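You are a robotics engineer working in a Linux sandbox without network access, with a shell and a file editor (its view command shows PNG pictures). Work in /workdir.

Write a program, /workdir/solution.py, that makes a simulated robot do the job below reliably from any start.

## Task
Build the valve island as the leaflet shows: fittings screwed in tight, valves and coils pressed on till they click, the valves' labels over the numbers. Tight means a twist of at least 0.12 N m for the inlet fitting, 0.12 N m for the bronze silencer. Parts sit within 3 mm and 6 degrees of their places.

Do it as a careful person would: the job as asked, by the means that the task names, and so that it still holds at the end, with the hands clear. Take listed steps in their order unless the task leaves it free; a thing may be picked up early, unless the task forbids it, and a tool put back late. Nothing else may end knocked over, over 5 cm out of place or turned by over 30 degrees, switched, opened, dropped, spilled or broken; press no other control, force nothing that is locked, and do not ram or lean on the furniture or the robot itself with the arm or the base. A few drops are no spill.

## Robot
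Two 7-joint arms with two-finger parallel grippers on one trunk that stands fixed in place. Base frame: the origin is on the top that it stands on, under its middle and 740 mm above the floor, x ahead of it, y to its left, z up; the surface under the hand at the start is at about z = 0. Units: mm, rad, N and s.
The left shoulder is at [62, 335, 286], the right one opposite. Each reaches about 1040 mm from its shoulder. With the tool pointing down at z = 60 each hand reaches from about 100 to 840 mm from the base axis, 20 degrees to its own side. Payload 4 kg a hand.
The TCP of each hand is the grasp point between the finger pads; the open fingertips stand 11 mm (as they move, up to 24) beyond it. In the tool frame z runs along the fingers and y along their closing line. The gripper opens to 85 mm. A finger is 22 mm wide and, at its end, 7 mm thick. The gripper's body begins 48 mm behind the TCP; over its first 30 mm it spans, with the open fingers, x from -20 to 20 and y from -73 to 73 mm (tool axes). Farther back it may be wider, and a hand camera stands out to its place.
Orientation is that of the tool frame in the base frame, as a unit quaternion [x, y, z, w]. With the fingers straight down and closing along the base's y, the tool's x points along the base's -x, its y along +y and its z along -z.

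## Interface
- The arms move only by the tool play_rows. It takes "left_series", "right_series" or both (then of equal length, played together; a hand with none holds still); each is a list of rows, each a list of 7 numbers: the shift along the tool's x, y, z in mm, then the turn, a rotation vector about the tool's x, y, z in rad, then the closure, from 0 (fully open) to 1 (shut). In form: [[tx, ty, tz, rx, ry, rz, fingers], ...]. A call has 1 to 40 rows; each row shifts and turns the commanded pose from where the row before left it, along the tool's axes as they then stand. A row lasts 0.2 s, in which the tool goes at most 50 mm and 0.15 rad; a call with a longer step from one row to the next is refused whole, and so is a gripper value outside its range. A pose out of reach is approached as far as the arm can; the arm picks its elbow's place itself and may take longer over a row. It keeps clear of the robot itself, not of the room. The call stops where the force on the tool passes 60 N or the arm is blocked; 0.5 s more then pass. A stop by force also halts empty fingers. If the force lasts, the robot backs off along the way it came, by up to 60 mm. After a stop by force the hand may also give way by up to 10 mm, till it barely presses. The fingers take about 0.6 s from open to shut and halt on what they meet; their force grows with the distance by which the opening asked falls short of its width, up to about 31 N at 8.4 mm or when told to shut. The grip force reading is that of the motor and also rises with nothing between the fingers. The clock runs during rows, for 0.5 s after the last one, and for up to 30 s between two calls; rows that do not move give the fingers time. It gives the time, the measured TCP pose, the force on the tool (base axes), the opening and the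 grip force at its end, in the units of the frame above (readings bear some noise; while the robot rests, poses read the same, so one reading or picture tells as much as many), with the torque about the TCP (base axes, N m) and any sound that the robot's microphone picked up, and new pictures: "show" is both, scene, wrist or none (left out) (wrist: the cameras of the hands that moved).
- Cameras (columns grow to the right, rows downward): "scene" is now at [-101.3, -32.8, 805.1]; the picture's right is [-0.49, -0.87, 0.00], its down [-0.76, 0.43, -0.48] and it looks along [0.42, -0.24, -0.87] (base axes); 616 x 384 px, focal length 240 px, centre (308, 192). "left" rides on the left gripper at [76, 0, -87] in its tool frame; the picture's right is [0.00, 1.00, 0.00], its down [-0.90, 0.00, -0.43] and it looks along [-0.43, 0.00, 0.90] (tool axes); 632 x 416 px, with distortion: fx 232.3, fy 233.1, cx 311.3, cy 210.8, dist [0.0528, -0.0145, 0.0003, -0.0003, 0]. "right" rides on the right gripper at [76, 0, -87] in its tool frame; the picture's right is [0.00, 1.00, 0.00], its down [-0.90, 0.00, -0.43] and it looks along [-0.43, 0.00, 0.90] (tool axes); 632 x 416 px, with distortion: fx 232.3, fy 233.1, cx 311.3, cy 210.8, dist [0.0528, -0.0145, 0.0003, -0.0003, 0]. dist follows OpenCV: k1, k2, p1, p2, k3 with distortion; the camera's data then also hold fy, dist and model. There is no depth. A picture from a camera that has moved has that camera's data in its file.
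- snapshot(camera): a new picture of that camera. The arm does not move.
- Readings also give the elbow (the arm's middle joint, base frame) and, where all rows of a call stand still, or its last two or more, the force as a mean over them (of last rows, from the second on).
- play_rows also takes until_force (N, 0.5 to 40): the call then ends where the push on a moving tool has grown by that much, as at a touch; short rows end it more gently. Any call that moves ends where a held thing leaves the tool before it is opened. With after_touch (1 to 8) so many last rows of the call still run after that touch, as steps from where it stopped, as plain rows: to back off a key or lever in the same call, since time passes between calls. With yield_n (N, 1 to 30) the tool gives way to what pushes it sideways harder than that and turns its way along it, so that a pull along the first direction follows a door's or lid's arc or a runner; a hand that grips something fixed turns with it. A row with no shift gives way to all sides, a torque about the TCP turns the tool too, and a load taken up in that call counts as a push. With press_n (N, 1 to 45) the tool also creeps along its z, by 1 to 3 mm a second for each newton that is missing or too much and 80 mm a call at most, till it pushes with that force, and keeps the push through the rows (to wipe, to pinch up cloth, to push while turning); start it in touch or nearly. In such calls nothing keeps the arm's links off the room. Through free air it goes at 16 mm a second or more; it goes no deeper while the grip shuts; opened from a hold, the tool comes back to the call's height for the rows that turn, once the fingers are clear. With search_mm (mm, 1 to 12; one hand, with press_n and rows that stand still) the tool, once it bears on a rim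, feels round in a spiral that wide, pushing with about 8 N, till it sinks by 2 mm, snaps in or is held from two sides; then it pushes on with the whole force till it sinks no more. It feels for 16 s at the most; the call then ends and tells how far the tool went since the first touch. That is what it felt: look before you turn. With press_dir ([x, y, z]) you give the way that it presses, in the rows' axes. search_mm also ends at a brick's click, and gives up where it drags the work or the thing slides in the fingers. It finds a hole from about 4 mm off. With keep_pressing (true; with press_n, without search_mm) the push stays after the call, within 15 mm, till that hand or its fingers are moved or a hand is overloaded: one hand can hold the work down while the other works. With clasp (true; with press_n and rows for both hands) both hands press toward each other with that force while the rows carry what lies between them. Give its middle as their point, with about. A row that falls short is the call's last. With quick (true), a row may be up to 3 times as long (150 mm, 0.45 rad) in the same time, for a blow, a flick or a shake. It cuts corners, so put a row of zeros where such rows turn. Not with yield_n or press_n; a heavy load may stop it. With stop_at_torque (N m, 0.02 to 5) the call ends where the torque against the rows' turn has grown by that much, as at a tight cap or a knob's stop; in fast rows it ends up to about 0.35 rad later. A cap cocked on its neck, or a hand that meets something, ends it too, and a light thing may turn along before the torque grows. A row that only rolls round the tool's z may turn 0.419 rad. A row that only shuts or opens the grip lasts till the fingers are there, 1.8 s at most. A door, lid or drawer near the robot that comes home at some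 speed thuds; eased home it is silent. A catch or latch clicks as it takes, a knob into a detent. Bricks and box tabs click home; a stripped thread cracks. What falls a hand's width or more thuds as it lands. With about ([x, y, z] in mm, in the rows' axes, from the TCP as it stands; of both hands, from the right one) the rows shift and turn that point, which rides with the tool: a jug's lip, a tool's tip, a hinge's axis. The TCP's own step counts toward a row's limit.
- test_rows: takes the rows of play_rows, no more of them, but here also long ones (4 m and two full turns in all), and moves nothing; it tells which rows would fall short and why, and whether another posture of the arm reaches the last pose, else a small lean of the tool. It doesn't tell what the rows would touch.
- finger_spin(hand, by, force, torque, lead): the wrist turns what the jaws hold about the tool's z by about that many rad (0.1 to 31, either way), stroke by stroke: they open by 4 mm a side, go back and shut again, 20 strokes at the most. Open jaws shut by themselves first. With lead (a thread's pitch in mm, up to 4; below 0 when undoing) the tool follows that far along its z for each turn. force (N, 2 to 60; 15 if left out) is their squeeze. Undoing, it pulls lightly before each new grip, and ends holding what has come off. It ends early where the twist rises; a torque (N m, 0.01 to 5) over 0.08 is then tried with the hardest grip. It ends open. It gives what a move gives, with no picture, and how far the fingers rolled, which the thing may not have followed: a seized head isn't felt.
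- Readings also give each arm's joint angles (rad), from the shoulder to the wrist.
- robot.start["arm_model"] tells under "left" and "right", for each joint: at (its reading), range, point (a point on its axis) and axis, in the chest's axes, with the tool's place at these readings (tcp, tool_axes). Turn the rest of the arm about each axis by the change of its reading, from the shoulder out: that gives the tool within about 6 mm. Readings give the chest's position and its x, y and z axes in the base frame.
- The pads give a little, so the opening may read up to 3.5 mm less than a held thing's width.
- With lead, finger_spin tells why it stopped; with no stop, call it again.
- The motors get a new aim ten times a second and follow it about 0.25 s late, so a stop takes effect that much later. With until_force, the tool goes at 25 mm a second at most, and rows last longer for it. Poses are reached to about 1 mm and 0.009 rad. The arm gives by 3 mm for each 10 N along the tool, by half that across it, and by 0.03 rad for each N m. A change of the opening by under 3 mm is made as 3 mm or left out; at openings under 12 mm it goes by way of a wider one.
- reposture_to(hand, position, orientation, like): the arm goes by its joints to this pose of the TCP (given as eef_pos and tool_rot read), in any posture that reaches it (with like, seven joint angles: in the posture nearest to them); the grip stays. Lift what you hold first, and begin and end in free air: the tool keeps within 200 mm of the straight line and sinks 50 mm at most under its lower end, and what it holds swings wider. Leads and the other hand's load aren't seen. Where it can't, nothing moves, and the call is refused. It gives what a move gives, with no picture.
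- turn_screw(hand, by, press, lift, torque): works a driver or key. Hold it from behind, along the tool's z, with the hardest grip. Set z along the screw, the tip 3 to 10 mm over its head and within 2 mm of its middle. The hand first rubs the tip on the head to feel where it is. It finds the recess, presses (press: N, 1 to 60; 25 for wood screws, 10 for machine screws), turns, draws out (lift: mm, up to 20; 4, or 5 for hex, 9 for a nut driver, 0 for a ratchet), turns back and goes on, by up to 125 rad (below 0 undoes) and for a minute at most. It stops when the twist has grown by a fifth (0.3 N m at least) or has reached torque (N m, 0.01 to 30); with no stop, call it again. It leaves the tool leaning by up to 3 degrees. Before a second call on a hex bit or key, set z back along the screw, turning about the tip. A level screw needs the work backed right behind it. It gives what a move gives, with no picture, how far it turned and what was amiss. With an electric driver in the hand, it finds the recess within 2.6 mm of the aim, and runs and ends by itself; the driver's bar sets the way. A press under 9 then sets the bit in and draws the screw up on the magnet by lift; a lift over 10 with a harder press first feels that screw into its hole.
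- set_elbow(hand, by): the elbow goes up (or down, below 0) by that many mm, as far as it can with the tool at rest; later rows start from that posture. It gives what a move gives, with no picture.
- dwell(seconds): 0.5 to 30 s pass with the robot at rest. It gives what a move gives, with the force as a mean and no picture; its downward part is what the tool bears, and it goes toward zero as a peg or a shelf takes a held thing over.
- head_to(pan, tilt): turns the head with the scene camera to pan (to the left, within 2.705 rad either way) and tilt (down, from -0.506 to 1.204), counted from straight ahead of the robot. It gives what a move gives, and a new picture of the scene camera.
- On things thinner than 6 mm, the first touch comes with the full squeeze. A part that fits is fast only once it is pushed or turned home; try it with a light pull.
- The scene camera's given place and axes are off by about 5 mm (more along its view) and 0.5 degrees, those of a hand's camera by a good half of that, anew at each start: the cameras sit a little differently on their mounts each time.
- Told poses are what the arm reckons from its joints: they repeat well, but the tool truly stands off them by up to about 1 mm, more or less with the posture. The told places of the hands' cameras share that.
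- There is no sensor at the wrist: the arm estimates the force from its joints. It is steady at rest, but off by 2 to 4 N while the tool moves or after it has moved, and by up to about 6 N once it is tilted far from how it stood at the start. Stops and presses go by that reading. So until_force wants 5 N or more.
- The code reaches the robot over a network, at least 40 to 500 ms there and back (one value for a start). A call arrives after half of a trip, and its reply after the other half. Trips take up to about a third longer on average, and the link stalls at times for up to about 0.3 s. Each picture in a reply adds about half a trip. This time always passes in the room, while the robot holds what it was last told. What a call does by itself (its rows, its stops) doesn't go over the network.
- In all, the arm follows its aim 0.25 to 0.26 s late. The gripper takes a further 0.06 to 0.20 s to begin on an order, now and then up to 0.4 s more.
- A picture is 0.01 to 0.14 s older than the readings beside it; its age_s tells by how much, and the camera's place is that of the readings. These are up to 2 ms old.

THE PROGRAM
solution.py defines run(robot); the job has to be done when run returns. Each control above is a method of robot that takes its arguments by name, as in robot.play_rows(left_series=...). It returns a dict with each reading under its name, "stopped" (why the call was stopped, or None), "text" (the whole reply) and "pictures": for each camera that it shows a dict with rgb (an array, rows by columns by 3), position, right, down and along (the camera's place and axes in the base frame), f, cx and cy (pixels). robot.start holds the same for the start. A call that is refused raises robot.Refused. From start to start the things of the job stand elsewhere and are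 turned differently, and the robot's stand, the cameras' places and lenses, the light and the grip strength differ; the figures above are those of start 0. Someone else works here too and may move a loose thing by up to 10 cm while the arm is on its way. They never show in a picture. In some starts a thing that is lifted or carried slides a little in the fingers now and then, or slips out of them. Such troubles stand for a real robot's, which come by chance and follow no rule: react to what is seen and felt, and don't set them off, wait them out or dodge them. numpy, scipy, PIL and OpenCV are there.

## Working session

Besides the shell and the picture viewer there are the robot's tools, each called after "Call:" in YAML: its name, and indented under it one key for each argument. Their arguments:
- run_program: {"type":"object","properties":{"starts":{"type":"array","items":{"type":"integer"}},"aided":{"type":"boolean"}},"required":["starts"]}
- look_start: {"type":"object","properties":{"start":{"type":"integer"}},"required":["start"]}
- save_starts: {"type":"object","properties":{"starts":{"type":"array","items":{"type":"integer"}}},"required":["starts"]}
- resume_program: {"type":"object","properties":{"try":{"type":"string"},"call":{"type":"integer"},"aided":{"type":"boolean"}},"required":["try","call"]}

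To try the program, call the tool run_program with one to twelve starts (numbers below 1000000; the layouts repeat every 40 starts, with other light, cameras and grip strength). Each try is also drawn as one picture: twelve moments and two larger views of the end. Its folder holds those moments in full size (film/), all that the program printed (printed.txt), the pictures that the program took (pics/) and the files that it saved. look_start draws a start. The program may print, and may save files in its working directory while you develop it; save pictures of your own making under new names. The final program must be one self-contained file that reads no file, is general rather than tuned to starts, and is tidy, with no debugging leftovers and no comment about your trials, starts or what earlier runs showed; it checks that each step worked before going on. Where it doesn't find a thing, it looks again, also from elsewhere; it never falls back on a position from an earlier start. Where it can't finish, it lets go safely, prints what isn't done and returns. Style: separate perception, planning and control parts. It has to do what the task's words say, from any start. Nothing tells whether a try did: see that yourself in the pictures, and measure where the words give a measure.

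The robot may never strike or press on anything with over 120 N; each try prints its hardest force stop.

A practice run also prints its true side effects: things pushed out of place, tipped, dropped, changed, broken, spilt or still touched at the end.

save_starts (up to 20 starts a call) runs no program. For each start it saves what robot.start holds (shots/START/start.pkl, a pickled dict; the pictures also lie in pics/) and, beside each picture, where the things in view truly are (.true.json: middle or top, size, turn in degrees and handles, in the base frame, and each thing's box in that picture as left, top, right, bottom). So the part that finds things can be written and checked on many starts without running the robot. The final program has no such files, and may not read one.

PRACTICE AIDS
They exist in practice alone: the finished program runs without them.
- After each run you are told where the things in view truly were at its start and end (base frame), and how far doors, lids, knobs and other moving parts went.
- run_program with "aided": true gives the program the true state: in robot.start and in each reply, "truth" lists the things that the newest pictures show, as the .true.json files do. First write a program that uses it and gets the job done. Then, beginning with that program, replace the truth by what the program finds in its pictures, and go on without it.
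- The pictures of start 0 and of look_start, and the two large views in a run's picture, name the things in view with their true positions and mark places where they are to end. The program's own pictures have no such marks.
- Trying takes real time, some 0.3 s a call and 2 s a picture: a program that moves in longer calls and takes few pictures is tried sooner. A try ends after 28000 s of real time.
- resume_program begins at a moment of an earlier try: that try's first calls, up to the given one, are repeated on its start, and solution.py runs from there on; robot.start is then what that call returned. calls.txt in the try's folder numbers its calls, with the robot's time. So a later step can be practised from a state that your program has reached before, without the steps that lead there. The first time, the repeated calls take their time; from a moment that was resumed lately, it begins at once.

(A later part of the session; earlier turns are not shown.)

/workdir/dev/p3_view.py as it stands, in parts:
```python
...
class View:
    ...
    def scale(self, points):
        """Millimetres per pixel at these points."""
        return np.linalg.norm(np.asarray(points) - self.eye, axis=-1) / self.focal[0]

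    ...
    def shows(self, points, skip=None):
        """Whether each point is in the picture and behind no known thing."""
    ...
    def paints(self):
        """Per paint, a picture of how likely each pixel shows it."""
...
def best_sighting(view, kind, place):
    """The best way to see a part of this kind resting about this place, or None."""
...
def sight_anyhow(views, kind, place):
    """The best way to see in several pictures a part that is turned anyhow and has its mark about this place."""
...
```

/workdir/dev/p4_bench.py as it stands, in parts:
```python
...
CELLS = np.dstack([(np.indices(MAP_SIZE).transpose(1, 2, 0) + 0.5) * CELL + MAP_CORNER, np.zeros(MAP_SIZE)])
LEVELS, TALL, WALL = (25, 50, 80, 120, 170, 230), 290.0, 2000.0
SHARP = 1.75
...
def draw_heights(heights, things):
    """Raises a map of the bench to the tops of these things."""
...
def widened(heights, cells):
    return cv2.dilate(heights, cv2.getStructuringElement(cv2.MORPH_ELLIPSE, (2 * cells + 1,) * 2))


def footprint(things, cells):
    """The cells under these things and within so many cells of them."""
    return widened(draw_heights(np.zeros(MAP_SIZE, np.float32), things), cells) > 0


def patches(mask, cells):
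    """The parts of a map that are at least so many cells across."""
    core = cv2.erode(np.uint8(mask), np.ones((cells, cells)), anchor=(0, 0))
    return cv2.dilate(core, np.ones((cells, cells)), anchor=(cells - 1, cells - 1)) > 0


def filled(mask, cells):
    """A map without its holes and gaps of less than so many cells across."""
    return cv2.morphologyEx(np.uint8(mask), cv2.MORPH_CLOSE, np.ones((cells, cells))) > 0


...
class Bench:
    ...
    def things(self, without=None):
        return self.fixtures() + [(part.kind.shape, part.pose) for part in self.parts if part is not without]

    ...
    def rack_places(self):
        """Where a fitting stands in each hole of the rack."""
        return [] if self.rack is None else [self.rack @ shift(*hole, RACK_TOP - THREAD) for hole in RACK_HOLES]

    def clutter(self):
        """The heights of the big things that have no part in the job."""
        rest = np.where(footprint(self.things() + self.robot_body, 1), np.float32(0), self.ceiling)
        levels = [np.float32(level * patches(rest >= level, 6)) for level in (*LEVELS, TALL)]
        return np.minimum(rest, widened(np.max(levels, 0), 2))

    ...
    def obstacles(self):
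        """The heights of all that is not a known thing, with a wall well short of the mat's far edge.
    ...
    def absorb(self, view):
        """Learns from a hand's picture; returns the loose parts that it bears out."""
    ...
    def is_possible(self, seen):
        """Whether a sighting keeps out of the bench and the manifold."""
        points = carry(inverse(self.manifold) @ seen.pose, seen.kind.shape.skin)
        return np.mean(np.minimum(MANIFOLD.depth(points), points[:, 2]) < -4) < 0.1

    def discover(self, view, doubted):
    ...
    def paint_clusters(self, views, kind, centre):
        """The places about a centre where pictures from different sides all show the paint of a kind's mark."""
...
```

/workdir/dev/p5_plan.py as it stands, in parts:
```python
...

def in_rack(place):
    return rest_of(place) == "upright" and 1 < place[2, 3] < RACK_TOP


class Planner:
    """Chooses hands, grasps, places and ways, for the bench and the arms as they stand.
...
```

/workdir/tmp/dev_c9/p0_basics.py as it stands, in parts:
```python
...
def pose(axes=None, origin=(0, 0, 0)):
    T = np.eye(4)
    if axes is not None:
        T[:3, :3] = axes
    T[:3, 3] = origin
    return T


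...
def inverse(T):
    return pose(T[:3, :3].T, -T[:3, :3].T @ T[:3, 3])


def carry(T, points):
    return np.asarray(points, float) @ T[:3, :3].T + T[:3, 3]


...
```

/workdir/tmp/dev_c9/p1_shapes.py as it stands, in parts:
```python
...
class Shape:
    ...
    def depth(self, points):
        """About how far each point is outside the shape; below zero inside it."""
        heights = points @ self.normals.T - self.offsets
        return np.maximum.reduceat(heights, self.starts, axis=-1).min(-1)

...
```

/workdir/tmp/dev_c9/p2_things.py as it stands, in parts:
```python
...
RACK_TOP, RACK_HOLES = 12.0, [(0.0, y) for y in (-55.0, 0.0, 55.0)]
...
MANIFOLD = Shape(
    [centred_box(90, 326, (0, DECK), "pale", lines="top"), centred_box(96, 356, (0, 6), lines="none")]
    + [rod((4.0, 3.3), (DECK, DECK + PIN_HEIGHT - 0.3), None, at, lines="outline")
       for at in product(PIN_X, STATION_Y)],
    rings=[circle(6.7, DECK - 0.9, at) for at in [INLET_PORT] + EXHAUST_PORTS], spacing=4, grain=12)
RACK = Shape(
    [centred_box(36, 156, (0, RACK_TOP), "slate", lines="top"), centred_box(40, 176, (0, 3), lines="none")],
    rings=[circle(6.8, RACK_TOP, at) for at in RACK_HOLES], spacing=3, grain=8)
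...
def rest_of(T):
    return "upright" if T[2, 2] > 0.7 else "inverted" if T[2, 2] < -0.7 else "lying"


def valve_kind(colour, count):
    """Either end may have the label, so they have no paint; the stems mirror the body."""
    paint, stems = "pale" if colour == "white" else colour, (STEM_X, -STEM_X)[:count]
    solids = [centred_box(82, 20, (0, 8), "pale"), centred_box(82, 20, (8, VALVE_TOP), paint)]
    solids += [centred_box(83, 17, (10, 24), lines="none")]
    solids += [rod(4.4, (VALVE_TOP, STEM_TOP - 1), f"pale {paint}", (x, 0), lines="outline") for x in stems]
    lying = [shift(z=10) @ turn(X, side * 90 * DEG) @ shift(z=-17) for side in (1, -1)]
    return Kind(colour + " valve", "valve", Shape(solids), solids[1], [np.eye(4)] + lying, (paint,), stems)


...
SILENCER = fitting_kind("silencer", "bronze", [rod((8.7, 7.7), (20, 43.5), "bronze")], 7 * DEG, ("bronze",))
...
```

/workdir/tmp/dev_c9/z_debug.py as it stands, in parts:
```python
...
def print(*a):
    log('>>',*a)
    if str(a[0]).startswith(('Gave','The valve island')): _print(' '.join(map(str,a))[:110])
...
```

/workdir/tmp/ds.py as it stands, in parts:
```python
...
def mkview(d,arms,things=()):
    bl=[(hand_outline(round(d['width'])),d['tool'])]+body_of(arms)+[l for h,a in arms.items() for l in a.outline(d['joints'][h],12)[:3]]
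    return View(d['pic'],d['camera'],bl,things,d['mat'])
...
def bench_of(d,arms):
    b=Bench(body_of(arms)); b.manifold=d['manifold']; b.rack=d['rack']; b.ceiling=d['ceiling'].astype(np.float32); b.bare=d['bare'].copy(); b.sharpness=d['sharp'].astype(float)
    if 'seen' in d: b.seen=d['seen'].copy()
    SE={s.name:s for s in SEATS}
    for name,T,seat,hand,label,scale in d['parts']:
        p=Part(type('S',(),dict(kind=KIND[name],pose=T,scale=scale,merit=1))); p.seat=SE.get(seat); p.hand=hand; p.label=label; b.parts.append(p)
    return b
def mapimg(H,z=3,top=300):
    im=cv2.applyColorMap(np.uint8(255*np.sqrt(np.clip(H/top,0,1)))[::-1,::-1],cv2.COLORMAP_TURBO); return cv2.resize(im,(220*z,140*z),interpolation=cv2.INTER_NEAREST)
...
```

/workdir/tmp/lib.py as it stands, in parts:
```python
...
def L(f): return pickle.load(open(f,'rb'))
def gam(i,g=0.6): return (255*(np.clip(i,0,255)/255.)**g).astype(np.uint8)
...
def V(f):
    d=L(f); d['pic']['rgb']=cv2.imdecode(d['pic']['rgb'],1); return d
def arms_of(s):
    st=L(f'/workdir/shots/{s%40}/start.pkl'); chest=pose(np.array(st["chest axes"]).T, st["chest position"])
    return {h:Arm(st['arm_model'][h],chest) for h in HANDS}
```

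View /workdir/tmp/o.png

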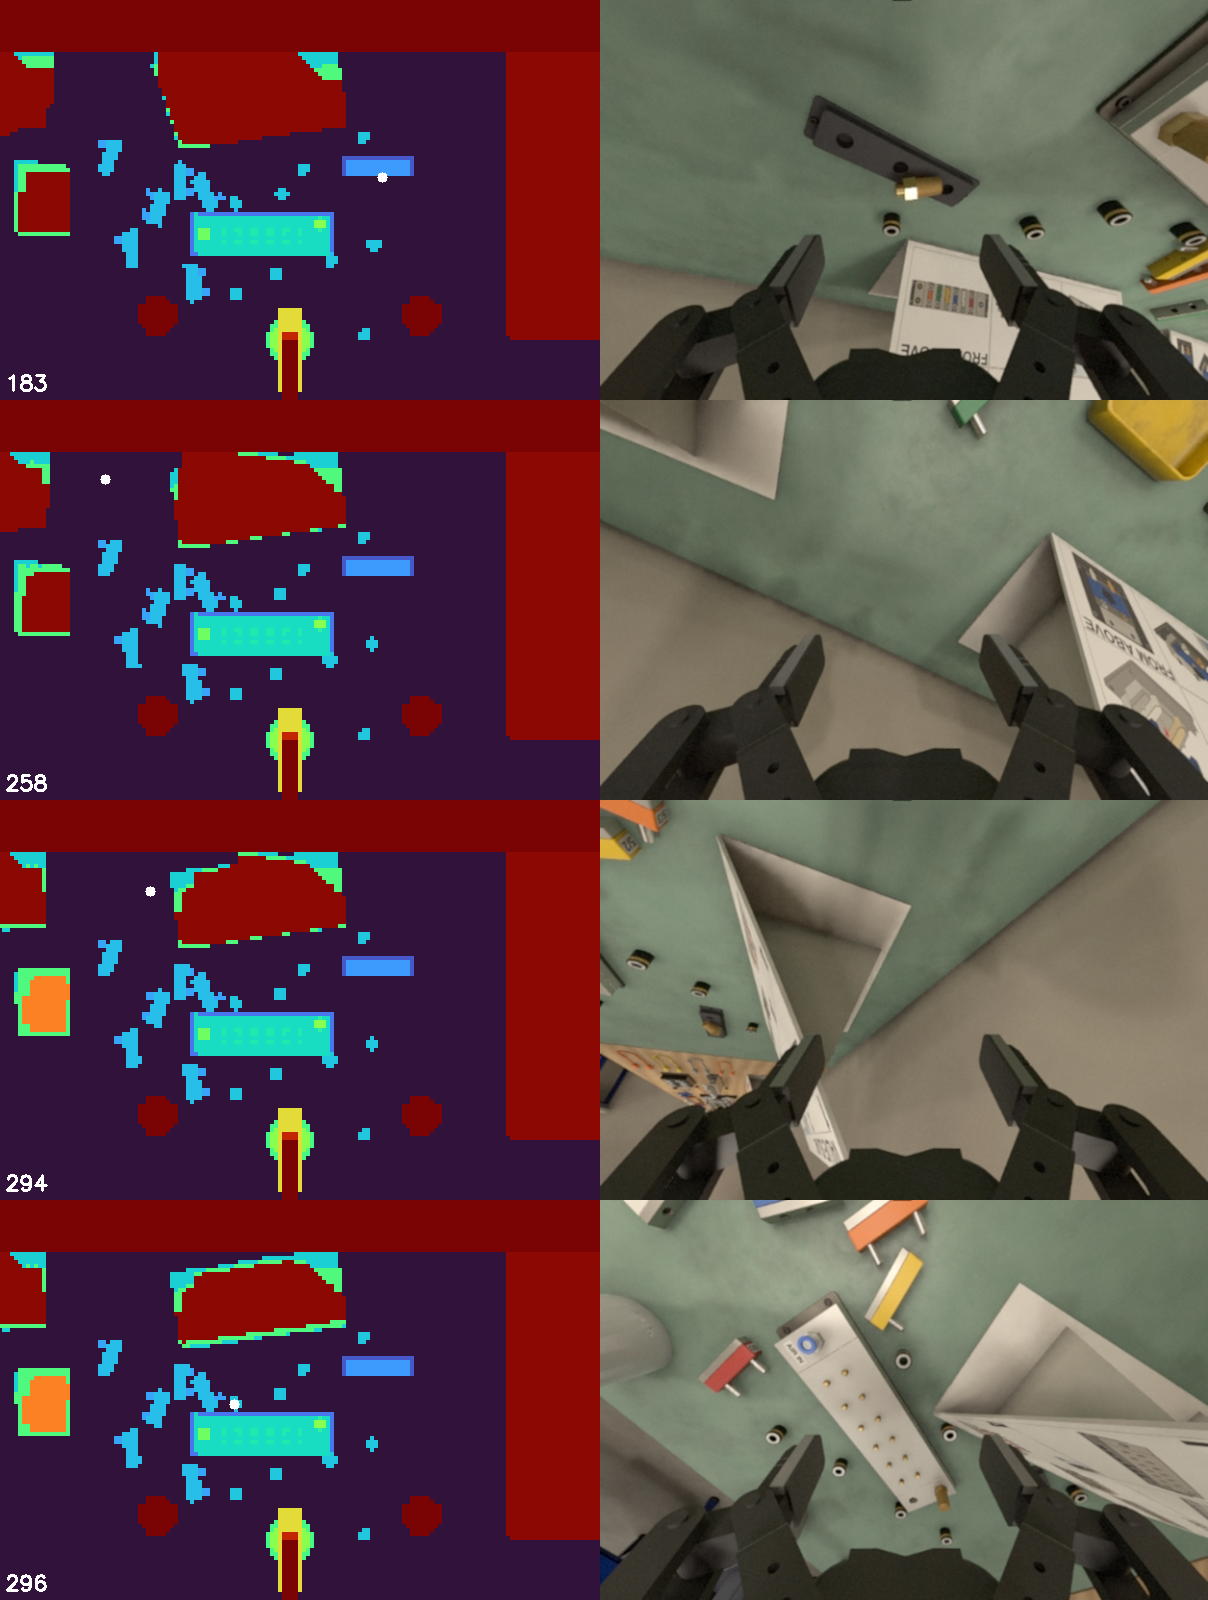

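```bash
cd /workdir && export OMP_NUM_THREADS=1; cat > tmp/k9.py <<'EOF'
import sys; sys.path.insert(0,'tmp')
from ds import *
for f in sorted(glob.glob('runs/032*/bench.pkl')):
    s=int(f.split('/')[1].split('start')[1]); b=bench_of(L(f),arms_of(s)); h=b.clutter()
    n,lab=cv2.connectedComponents(np.uint8(filled(h>=80,5)))
    print(s,[(CELLS[lab==k].mean(0)[:2].round().tolist(),int((lab==k).sum()),int(h[lab==k].max()),[int((b.ceiling[lab==k]>=l).sum()) for l in (170,230,290)]) for k in range(1,n) if (lab==k).sum()<1500])
    if s==126: cv2.imwrite('tmp/o.png',np.vstack([mapimg(draw_heights(x,b.things()+b.robot_body),5)[100:550] for x in (h,b.obstacles())]))
EOF
python3 tmp/k9.py
```

```text
110 [([338.0, 818.0], 509, 230, [265, 173, 87]), ([329.0, 1083.0], 29, 80, [0, 0, 0])]
111 []
114 [([338.0, 1042.0], 303, 290, [292, 292, 292]), ([345.0, 617.0], 452, 170, [132, 34, 3])]
121 [([233.0, 935.0], 751, 290, [598, 587, 587]), ([300.0, 558.0], 162, 120, [14, 4, 4])]
123 []
125 [([340.0, 834.0], 898, 290, [663, 600, 573])]
126 [([123.0, 404.0], 77, 290, [76, 76, 76])]
127 [([332.0, 308.0], 196, 170, [96, 46, 6]), ([341.0, 110.0], 195, 170, [82, 45, 16])]
132 [([81.0, 1062.0], 137, 290, [137, 137, 137]), ([286.0, 627.0], 1182, 290, [760, 567, 371])]
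133 [([241.0, 566.0], 1093, 290, [724, 542, 368]), ([87.0, 1059.0], 162, 290, [162, 162, 162]), ([333.0, 882.0], 53, 80, [0, 0, 0])]
135 [([94.0, 1036.0], 270, 290, [270, 270, 270])]
79 [([232.0, 1053.0], 302, 290, [279, 279, 279])]
```

View /workdir/tmp/o.png

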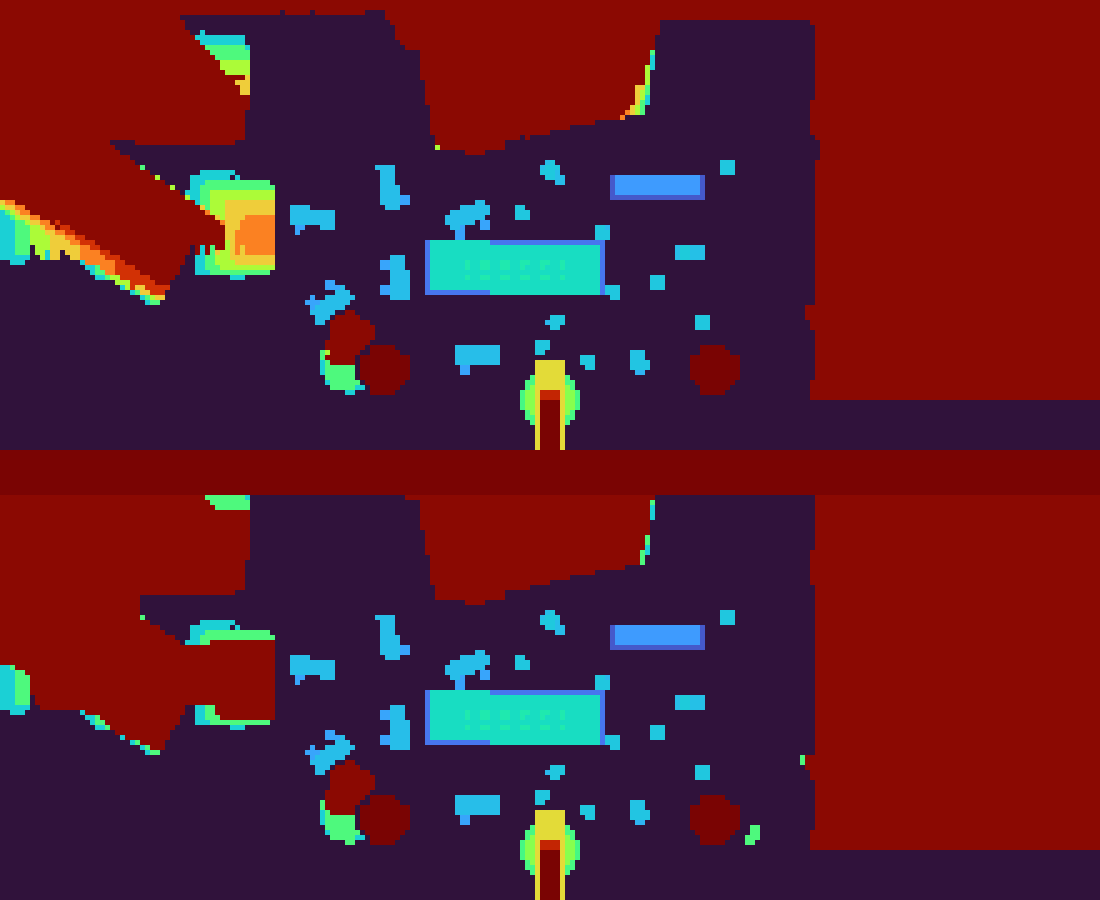

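```bash
cd /workdir && export OMP_NUM_THREADS=1; cat > tmp/k10.py <<'EOF'
import sys; sys.path.insert(0,'tmp')
from ds import *
run='runs/032_start79'; arms=arms_of(79)
d=V(run+'/v0294.pkl'); b=bench_of(d,arms); v=mkview(d,arms,b.things()); b2=bench_of(V(run+'/v0296.pkl'),arms)
top=np.hstack([gam(v.rgb[...,::-1],.7),cv2.cvtColor(np.uint8(255*v.paints['mat']),cv2.COLOR_GRAY2BGR)])
ms=[cv2.resize(mapimg(H,8)[160:480,560:1120],(421,241),interpolation=cv2.INTER_NEAREST) for H in (b.ceiling,b2.ceiling,b2.clutter())]
cv2.imwrite('tmp/o.png',np.vstack([top[:,:1263],np.hstack(ms)]))
EOF
python3 tmp/k10.py
```

```text
(no output)
```

View /workdir/tmp/o.png

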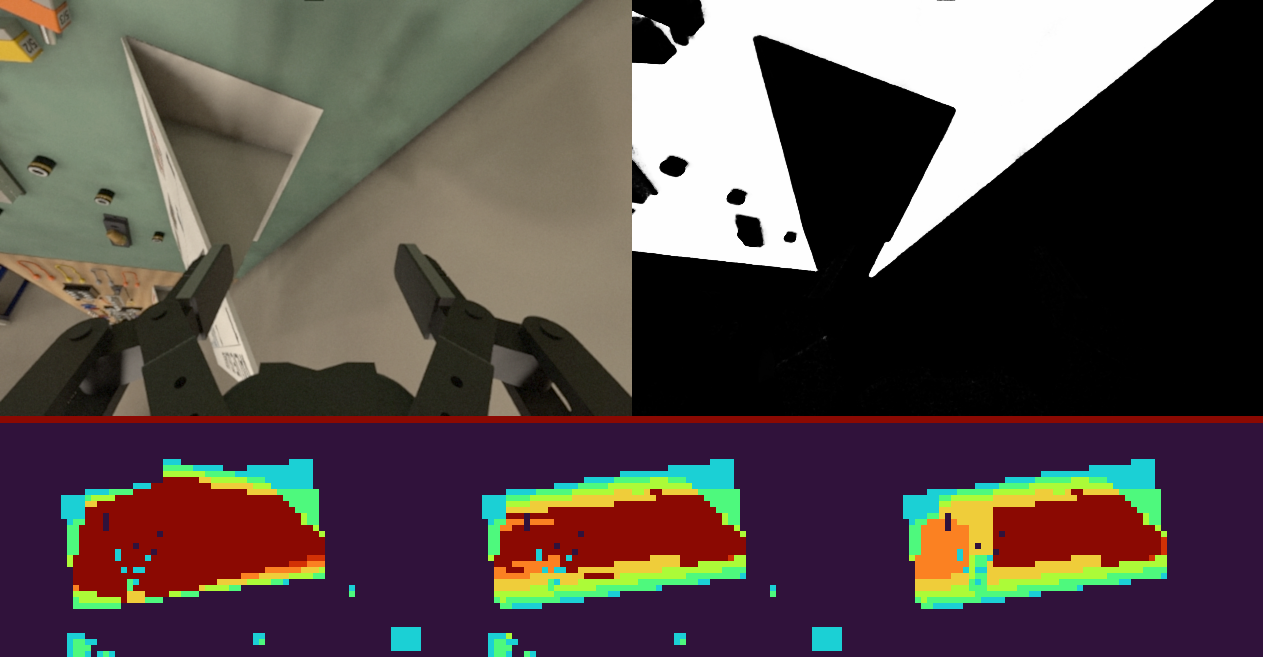

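```bash
cd /workdir && export OMP_NUM_THREADS=1; cp tmp/old/p4_bench.py dev/p4_bench.py; cat > tmp/ed3.py <<'EOF'
import sys; sys.path.insert(0,'tmp'); from sub import sub
sub('p4','''def around(place, reach):''','''def filled(heights, cells):
    """A map without its holes and gaps of less than so many cells across."""
    return cv2.morphologyEx(np.float32(heights), cv2.MORPH_CLOSE, np.ones((cells, cells)))


def around(place, reach):''')
sub('p4','''        mat = cv2.morphologyEx(np.uint8(self.bare), cv2.MORPH_CLOSE, np.ones((9, 9))) > 0
''','''        mat = filled(self.bare, 9) > 0
''')
sub('p4','''        levels = [np.float32(level * patches(rest >= level, 6)) for level in (*LEVELS, TALL)]
        return np.minimum(rest, widened(np.max(levels, 0), 2))
''','''        return filled(rest * widened(np.uint8(patches(rest > 0, 6)), 2), 3)
''')
EOF
python3 tmp/ed3.py; cat > tmp/k9.py <<'EOF'
import sys; sys.path.insert(0,'tmp')
from ds import *
def old(self):
    rest = np.where(footprint(self.things() + self.robot_body, 1), np.float32(0), self.ceiling)
    levels = [np.float32(level * patches(rest >= level, 6)) for level in (*LEVELS, TALL)]
    return np.minimum(rest, widened(np.max(levels, 0), 2))
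ims=[]
for f in ['runs/032_start79/v0296.pkl']+sorted(glob.glob('runs/032*/bench.pkl'))[:9:2]+['runs/032_start126/bench.pkl']:
    s=int(f.split('/')[1].split('start')[1]); b=bench_of(L(f),arms_of(s))
    ims.append(np.hstack([mapimg(draw_heights(x,b.things()+b.robot_body),3)[70:300] for x in (old(b),b.clutter())]))
cv2.imwrite('tmp/o.png',np.vstack(ims))
EOF
python3 tmp/k9.py
```

```text
(no output)
```

View /workdir/tmp/o.png

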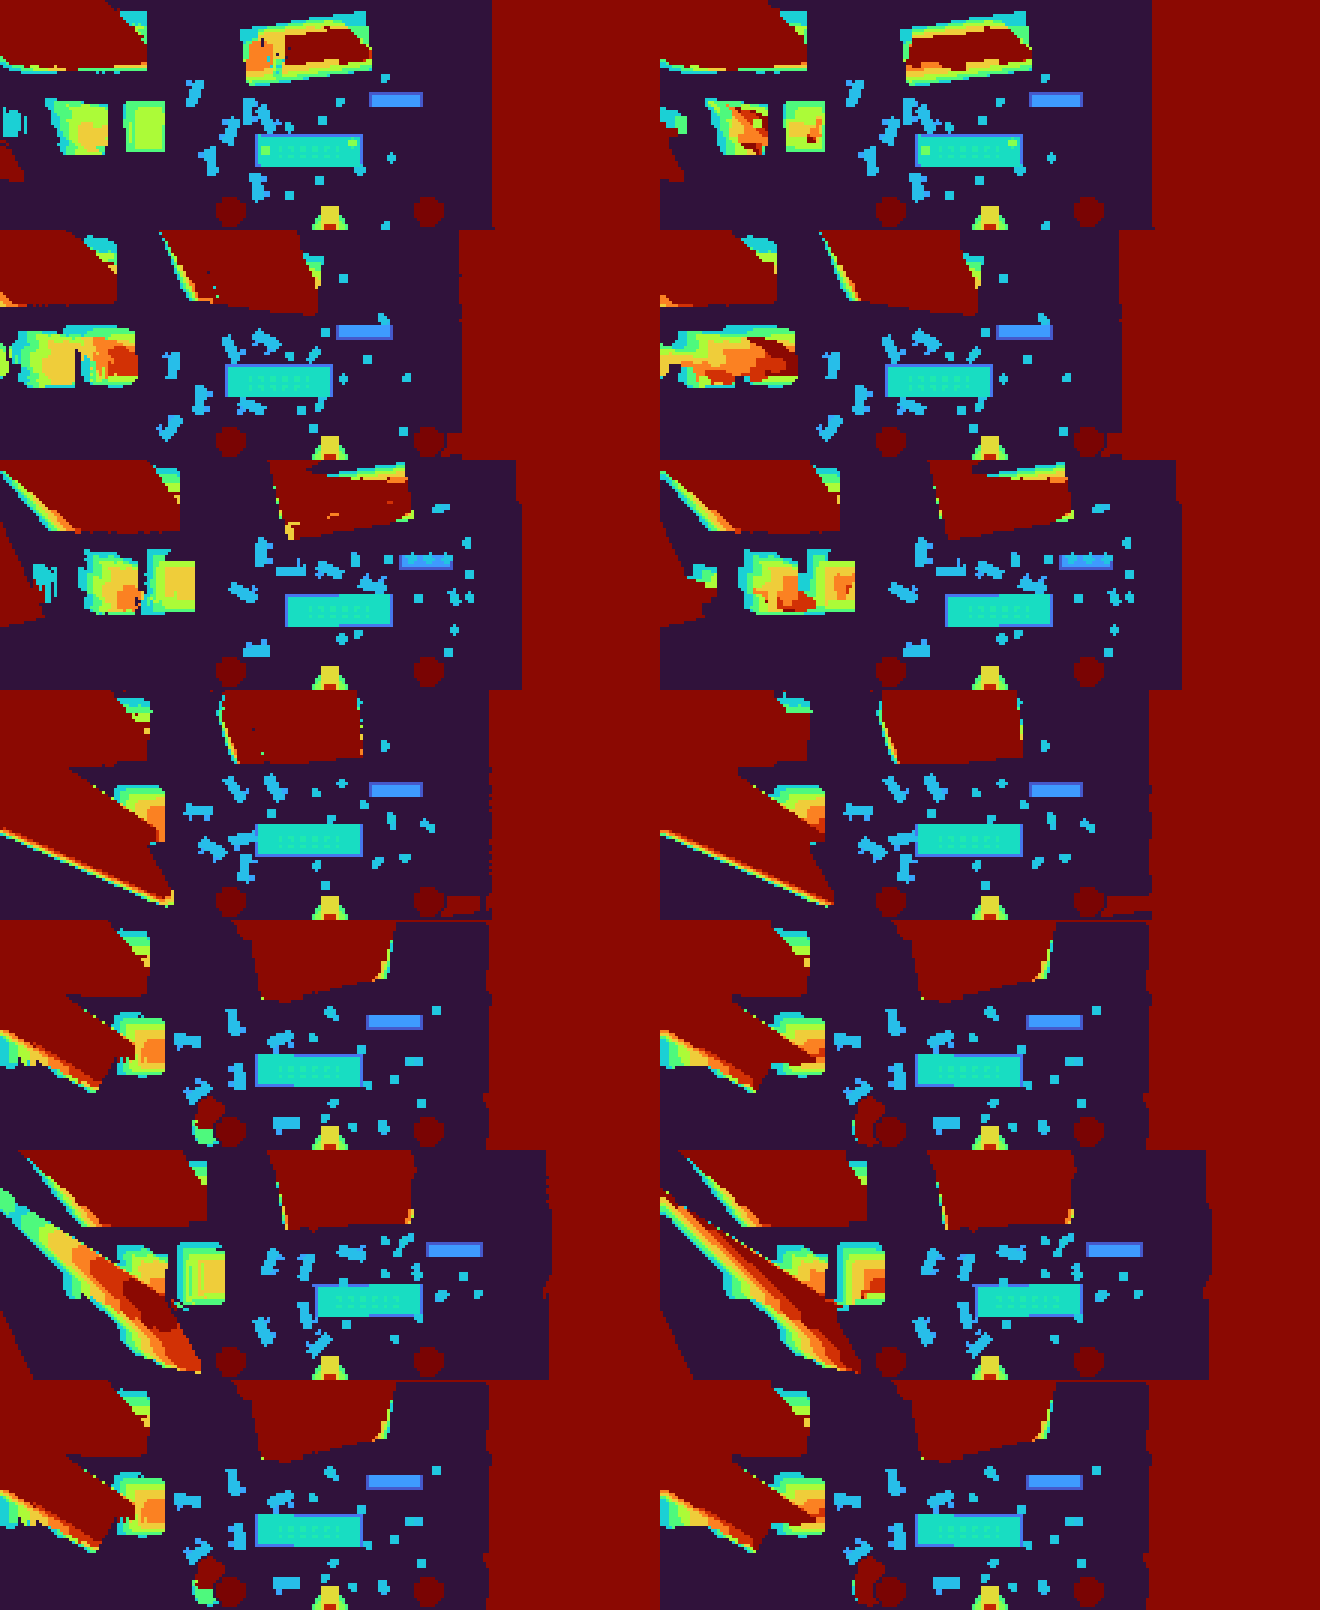

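```bash
cd /workdir && export OMP_NUM_THREADS=1; cat > tmp/ed4.py <<'EOF'
import sys; sys.path.insert(0,'tmp'); from sub import sub
sub('p4','''        """Whether a sighting keeps out of the bench and the manifold."""
        points = carry(inverse(self.manifold) @ seen.pose, seen.kind.shape.skin)
        return np.mean(np.minimum(MANIFOLD.depth(points), points[:, 2]) < -4) < 0.1
''','''        """Whether a sighting keeps out of the bench and the manifold, and but for its holes out of the rack."""
        points = carry(seen.pose, seen.kind.shape.skin)
        sunk = (points[:, 2] < -4) | (MANIFOLD.depth(carry(inverse(self.manifold), points)) < -4)
        if self.rack is not None and not in_rack(seen.pose):
            sunk |= RACK.depth(carry(inverse(self.rack), points)) < -1.5
        return sunk.mean() < 0.08
''')
sub('p5','''def in_rack(place):
    return rest_of(place) == "upright" and 1 < place[2, 3] < RACK_TOP


''','')
sub('p2','''def valve_kind(colour, count):''','''def in_rack(T):
    return rest_of(T) == "upright" and 1 < T[2, 3] < RACK_TOP


def valve_kind(colour, count):''')
EOF
python3 tmp/ed4.py; grep -n " view " runs/032_start79/log.txt | sed -n 28,62p | cut -c1-60 | tr '\n' ';'; cat > tmp/k11.py <<'EOF'
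import sys; sys.path.insert(0,'tmp')
from ds import *
run='runs/032_start79'; arms=arms_of(79)
fs=sorted(glob.glob(run+'/v*.pkl'))
for f in fs:
    n=int(f[-8:-4])
    if not 150<=n<=240: continue
    d=V(f); b=bench_of(d,arms); b.parts=[p for p in b.parts if p.seat or p.kind is not SILENCER]; v=mkview(d,arms,b.things())
    c=np.array([440,-197,14.])
    if v.scale(c)>SHARP or not v.shows(c[None])[0]: continue
    s=best_sighting(v,SILENCER,v.eye+(np.array([440,-197,23])-v.eye)*(v.eye[2]-14)/(v.eye[2]-23))
    if s:
        pts=carry(inverse(b.rack)@s.pose,SILENCER.shape.skin)
        print(n,carry(s.pose,SILENCER.shape.middle),'merit %.2f'%s.merit,s.convincing,'sunk %.2f'%np.mean(RACK.depth(pts)<-1.5),b.is_possible(s),[p.kind.name for p in b.absorb(v) if p.kind is SILENCER])
for pair in ((181,183),(238,240)):
    ds=[V(f'{run}/v{n:04d}.pkl') for n in pair]; b=bench_of(ds[1],arms); b.parts=[p for p in b.parts if p.seat or p.kind is not SILENCER]
    vs=[mkview(d,arms,b.things()) for d in ds]; c=b.rack_places()[1][:3,3]
    pl=b.paint_clusters(vs,SILENCER,c); print(pair,pl)
    for p in pl:
        s=sight_anyhow(vs,SILENCER,p); print('  ',carry(s.pose,SILENCER.shape.middle),s.pose[:3,2],s.merit,s.edge,s.paint,s.share,s.credible,b.is_possible(s))
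EOF
python3 tmp/k11.py
```

```text
197:  169 view l [ 265.5 -234.8  241.4] cpu 56;199:  171 view l [ 483.9 -161.2  310.9] cpu 57;201:  173 view l [315.1 -41.7 259.1] cpu 57;203:  175 view l [327.4  96.3 226.2] cpu 58;206:  177 view l [292.4 206.3 258.8] cpu 74;208:  179 view l [376.3  93.3 226.2] cpu 76;211:  181 view l [ 460.7 -267.   217.7] cpu 91;213:  183 view l [ 320.7 -283.9  185. ] cpu 92;224:  191 view r [ 528.2 -320.5  164.6] cpu 95;228:  192 view r [ 528.2 -320.5  164.7] cpu 97;232:  196 view r [ 495.  -227.7  302.8] cpu 98;234:  198 view r [ 495.4 -278.7  303. ] cpu 99;236:  200 view r [ 495.2 -328.1  303. ] cpu 100;238:  202 view r [ 515.  -177.   303.1] cpu 101;242:  206 view r [ 592.  -329.5  258.5] cpu 102;246:  210 view r [296.6  36.4 261.9] cpu 103;252:  213 view r [ 520.9 -345.4  164.1] cpu 106;256:  214 view r [ 520.9 -345.4  164.1] cpu 107;260:  218 view r [ 494.9 -228.   303.9] cpu 109;262:  220 view r [ 495.5 -278.3  303.6] cpu 110;264:  222 view r [ 495.2 -328.4  303.5] cpu 110;266:  224 view r [ 515.4 -177.4  303.3] cpu 111;268:  226 view r [ 587.7 -176.9  303.3] cpu 112;271:  229 view r [296.1  35.9 261.5] cpu 113;273:  231 view r [152.3  53.3 227.5] cpu 114;276:  233 view r [236.6 208.6 260.4] cpu 139;278:  235 view r [150.7  91.6 227.6] cpu 140;281:  237 view r [ 379.6 -186.8  220.1] cpu 166;284:  240 view r [ 560.6 -220.4  186.6] cpu 167;289:  244 view r [350.  289.  203.5] cpu 172;291:  246 view r [302.2 215.9 303.6] cpu 173;294:  249 view r [-67.7 115.8 303. ] cpu 174;303:  258 view l [587.1 423.9 301.1] cpu 175;308:  263 view l [-92.9 574.9 256.3] cpu 176;311:  266 view r [  11.6 -456.2  314.2] cpu 176;150 [ 436.47 -187.83   11.29] merit 0.44 True sunk 0.40 False []
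154 [ 435.27 -193.27   11.29] merit 0.57 True sunk 0.42 False []
164 [ 430.24 -198.28   11.29] merit 0.48 True sunk 0.44 False []
166 [ 436.16 -192.56   11.29] merit 0.52 True sunk 0.41 False []
171 [ 430.36 -199.12   11.29] merit 0.52 True sunk 0.44 False []
175 [ 443.27 -220.39   11.29] merit 0.53 True sunk 0.30 False []
181 [ 433.67 -191.27   11.29] merit 0.57 True sunk 0.44 False []
183 [ 446.45 -188.73   11.29] merit 0.32 True sunk 0.26 False []
191 [ 426.41 -182.99   11.29] merit 0.49 True sunk 0.42 False []
192 [ 426.41 -183.06   11.29] merit 0.50 True sunk 0.41 False []
196 [ 435.32 -198.55   21.75] merit 0.36 True sunk 0.27 False []
198 [ 432.05 -192.81   11.29] merit 0.56 True sunk 0.45 False []
200 [ 432.47 -189.37   11.29] merit 0.55 True sunk 0.45 False []
202 [ 429.13 -197.01   11.29] merit 0.55 True sunk 0.44 False []
206 [ 424.52 -188.29   11.29] merit 0.61 True sunk 0.38 False []
210 [ 442.75 -210.11   11.29] merit 0.65 True sunk 0.32 False []
213 [ 425.58 -182.01   11.29] merit 0.45 True sunk 0.39 False []
214 [ 425.69 -181.97   11.29] merit 0.49 True sunk 0.40 False []
218 [ 431.67 -194.67   11.29] merit 0.57 True sunk 0.45 False []
220 [ 431.6  -192.29   11.29] merit 0.61 True sunk 0.45 False []
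222 [ 432.36 -189.33   11.29] merit 0.55 True sunk 0.45 False []
224 [ 429.52 -197.11   11.29] merit 0.57 True sunk 0.43 False []
226 [ 426.83 -197.29   11.29] merit 0.61 True sunk 0.41 False []
229 [ 441.89 -210.14   11.29] merit 0.65 True sunk 0.33 False []
237 [ 439.38 -197.17   11.29] merit 0.55 True sunk 0.36 False []
240 [ 423.87 -194.76   11.29] merit 0.60 True sunk 0.37 False []
(181, 183) [array([ 431.3 , -190.82,   21.92]), array([ 442.42, -211.75,   29.24]), array([ 423.3 , -195.62,   44.6 ]), array([ 444.86, -217.38,   69.02]), array([ 426.26, -169.89,   12.48])]
   [ 434.48 -196.62   25.28] [-0.53  0.84 -0.11] 0.35727053681282045 0.6309145534256404 0.7716338110241758 1.0 True True
   [ 432.97 -197.39   26.58] [ 0.52 -0.85  0.11] 0.11789111675137184 0.28011511078110607 0.7117148385083385 1.0 True True
   [ 430.42 -198.81   31.75] [-0.7   0.35  0.62] 0.10217887535643567 0.22132651698629044 0.6915803181602731 1.0 False True
   [ 442.06 -213.88   57.6 ] [0.74 0.13 0.66] 0.008077985016278214 0.2271355291066054 0.20137834454832132 1.0 False True
   [ 425.4  -179.91   16.32] [-0.42  0.69 -0.59] 0.10440473525970387 0.3866154617829232 0.5718623196981825 0.8959095753455483 False FalseTraceback (most recent call last):
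  File "/workdir/tmp/k11.py", line 16, in <module>
    ds=[V(f'{run}/v{n:04d}.pkl') for n in pair]; b=bench_of(ds[1],arms); b.parts=[p for p in b.parts if p.seat or p.kind is not SILENCER]
        ~^^^^^^^^^^^^^^^^^^^^^^^
  File "/workdir/tmp/lib.py", line 39, in V
    d=L(f); d['pic']['rgb']=cv2.imdecode(d['pic']['rgb'],1); return d
  File "/workdir/tmp/lib.py", line 6, in L
    def L(f): return pickle.load(open(f,'rb'))
                                 ~~~~^^^^^^^^
FileNotFoundError: [Errno 2] No such file or directory: 'runs/032_start79/v0238.pkl'
```

```bash
cd /workdir && ls && ls dev tmp | head -100 && wc -l dev/*.py && awk 'length>120{print FILENAME": "FNR}' dev/p*.py
```

```text
__pycache__
build.sh
dev
pics
runs
shots
solution.py
start0
tmp
dev:
e1.py
e2.py
e3.py
e4.py
e5.py
e6.py
g1.py
p0_basics.py
p1_shapes.py
p2_things.py
p3_view.py
p4_bench.py
p5_plan.py
p6_control.py
p7_job.py
x0.py
x1.py
z_debug.py

tmp:
a.png
a1.py
a2.py
a3.py
a4.py
a5.pkl
a5.py
a6.py
a7.py
a8.py
b1.py
b10.py
b11.py
b12.py
b13.py
b14.py
b2.py
b3.py
b4.py
b5.py
b6.py
b7.py
b8.py
b9.py
ba.pkl
ba.py
benches.pkl
c1.py
c10.py
c11.py
c2.py
c3.py
c4.py
c5.py
c6.py
c7.py
c8.py
c9.py
cal.py
cal021.pkl
cal2.py
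cal3.py
col.pkl
d1.py
d2.py
d3.py
d4.py
d5.py
d6.py
d7.py
det.pkl
dev_c5
dev_c6
dev_c7
dev_c8
dev_c9
drops.py
ds.pkl
ds.py
ed1.py
ed2.py
ed3.py
ed4.py
ed5.py
ed6.py
g1.py
ih.py
ih2.py
ih3.py
ih4.py
ih5.py
ih6.pkl
ih6.py
k1.py
k10.py
k11.py
k2.py
k3.py
k4.py
    31 dev/e1.py
    39 dev/e2.py
    24 dev/e3.py
     9 dev/e4.py
    23 dev/e5.py
    22 dev/e6.py
    30 dev/g1.py
   114 dev/p0_basics.py
   143 dev/p1_shapes.py
   265 dev/p2_things.py
   476 dev/p3_view.py
   358 dev/p4_bench.py
   537 dev/p5_plan.py
   185 dev/p6_control.py
   433 dev/p7_job.py
    44 dev/x0.py
    67 dev/x1.py
    94 dev/z_debug.py
  2894 total
```

```bash
cd /workdir && cat build.sh && cat tmp/c11.py
```

```text
#!/bin/sh
# ./build.sh [debug]
cd /workdir
cat dev/p[0-9]*.py > solution.py
[ "$1" = debug ] && cat dev/z_debug.py >> solution.py
python3 -m py_compile solution.py
import sys; sys.path.insert(0,'/workdir/tmp')
from c2 import *
B={}
for f in sorted(glob.glob('runs/0*/bench.pkl')):
    r=f.split('/')[1]
    if int(r[:3])>=21: s=int(r.split('start')[1]); B[s%40]=(s,L(f))
if len(sys.argv)>1: B={k:v for k,v in B.items() if str(k) in sys.argv[1:]}
from multiprocessing import Pool
cv2.setNumThreads(1); Pool(2).map(one,[B[k] for k in sorted(B)],1)
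```

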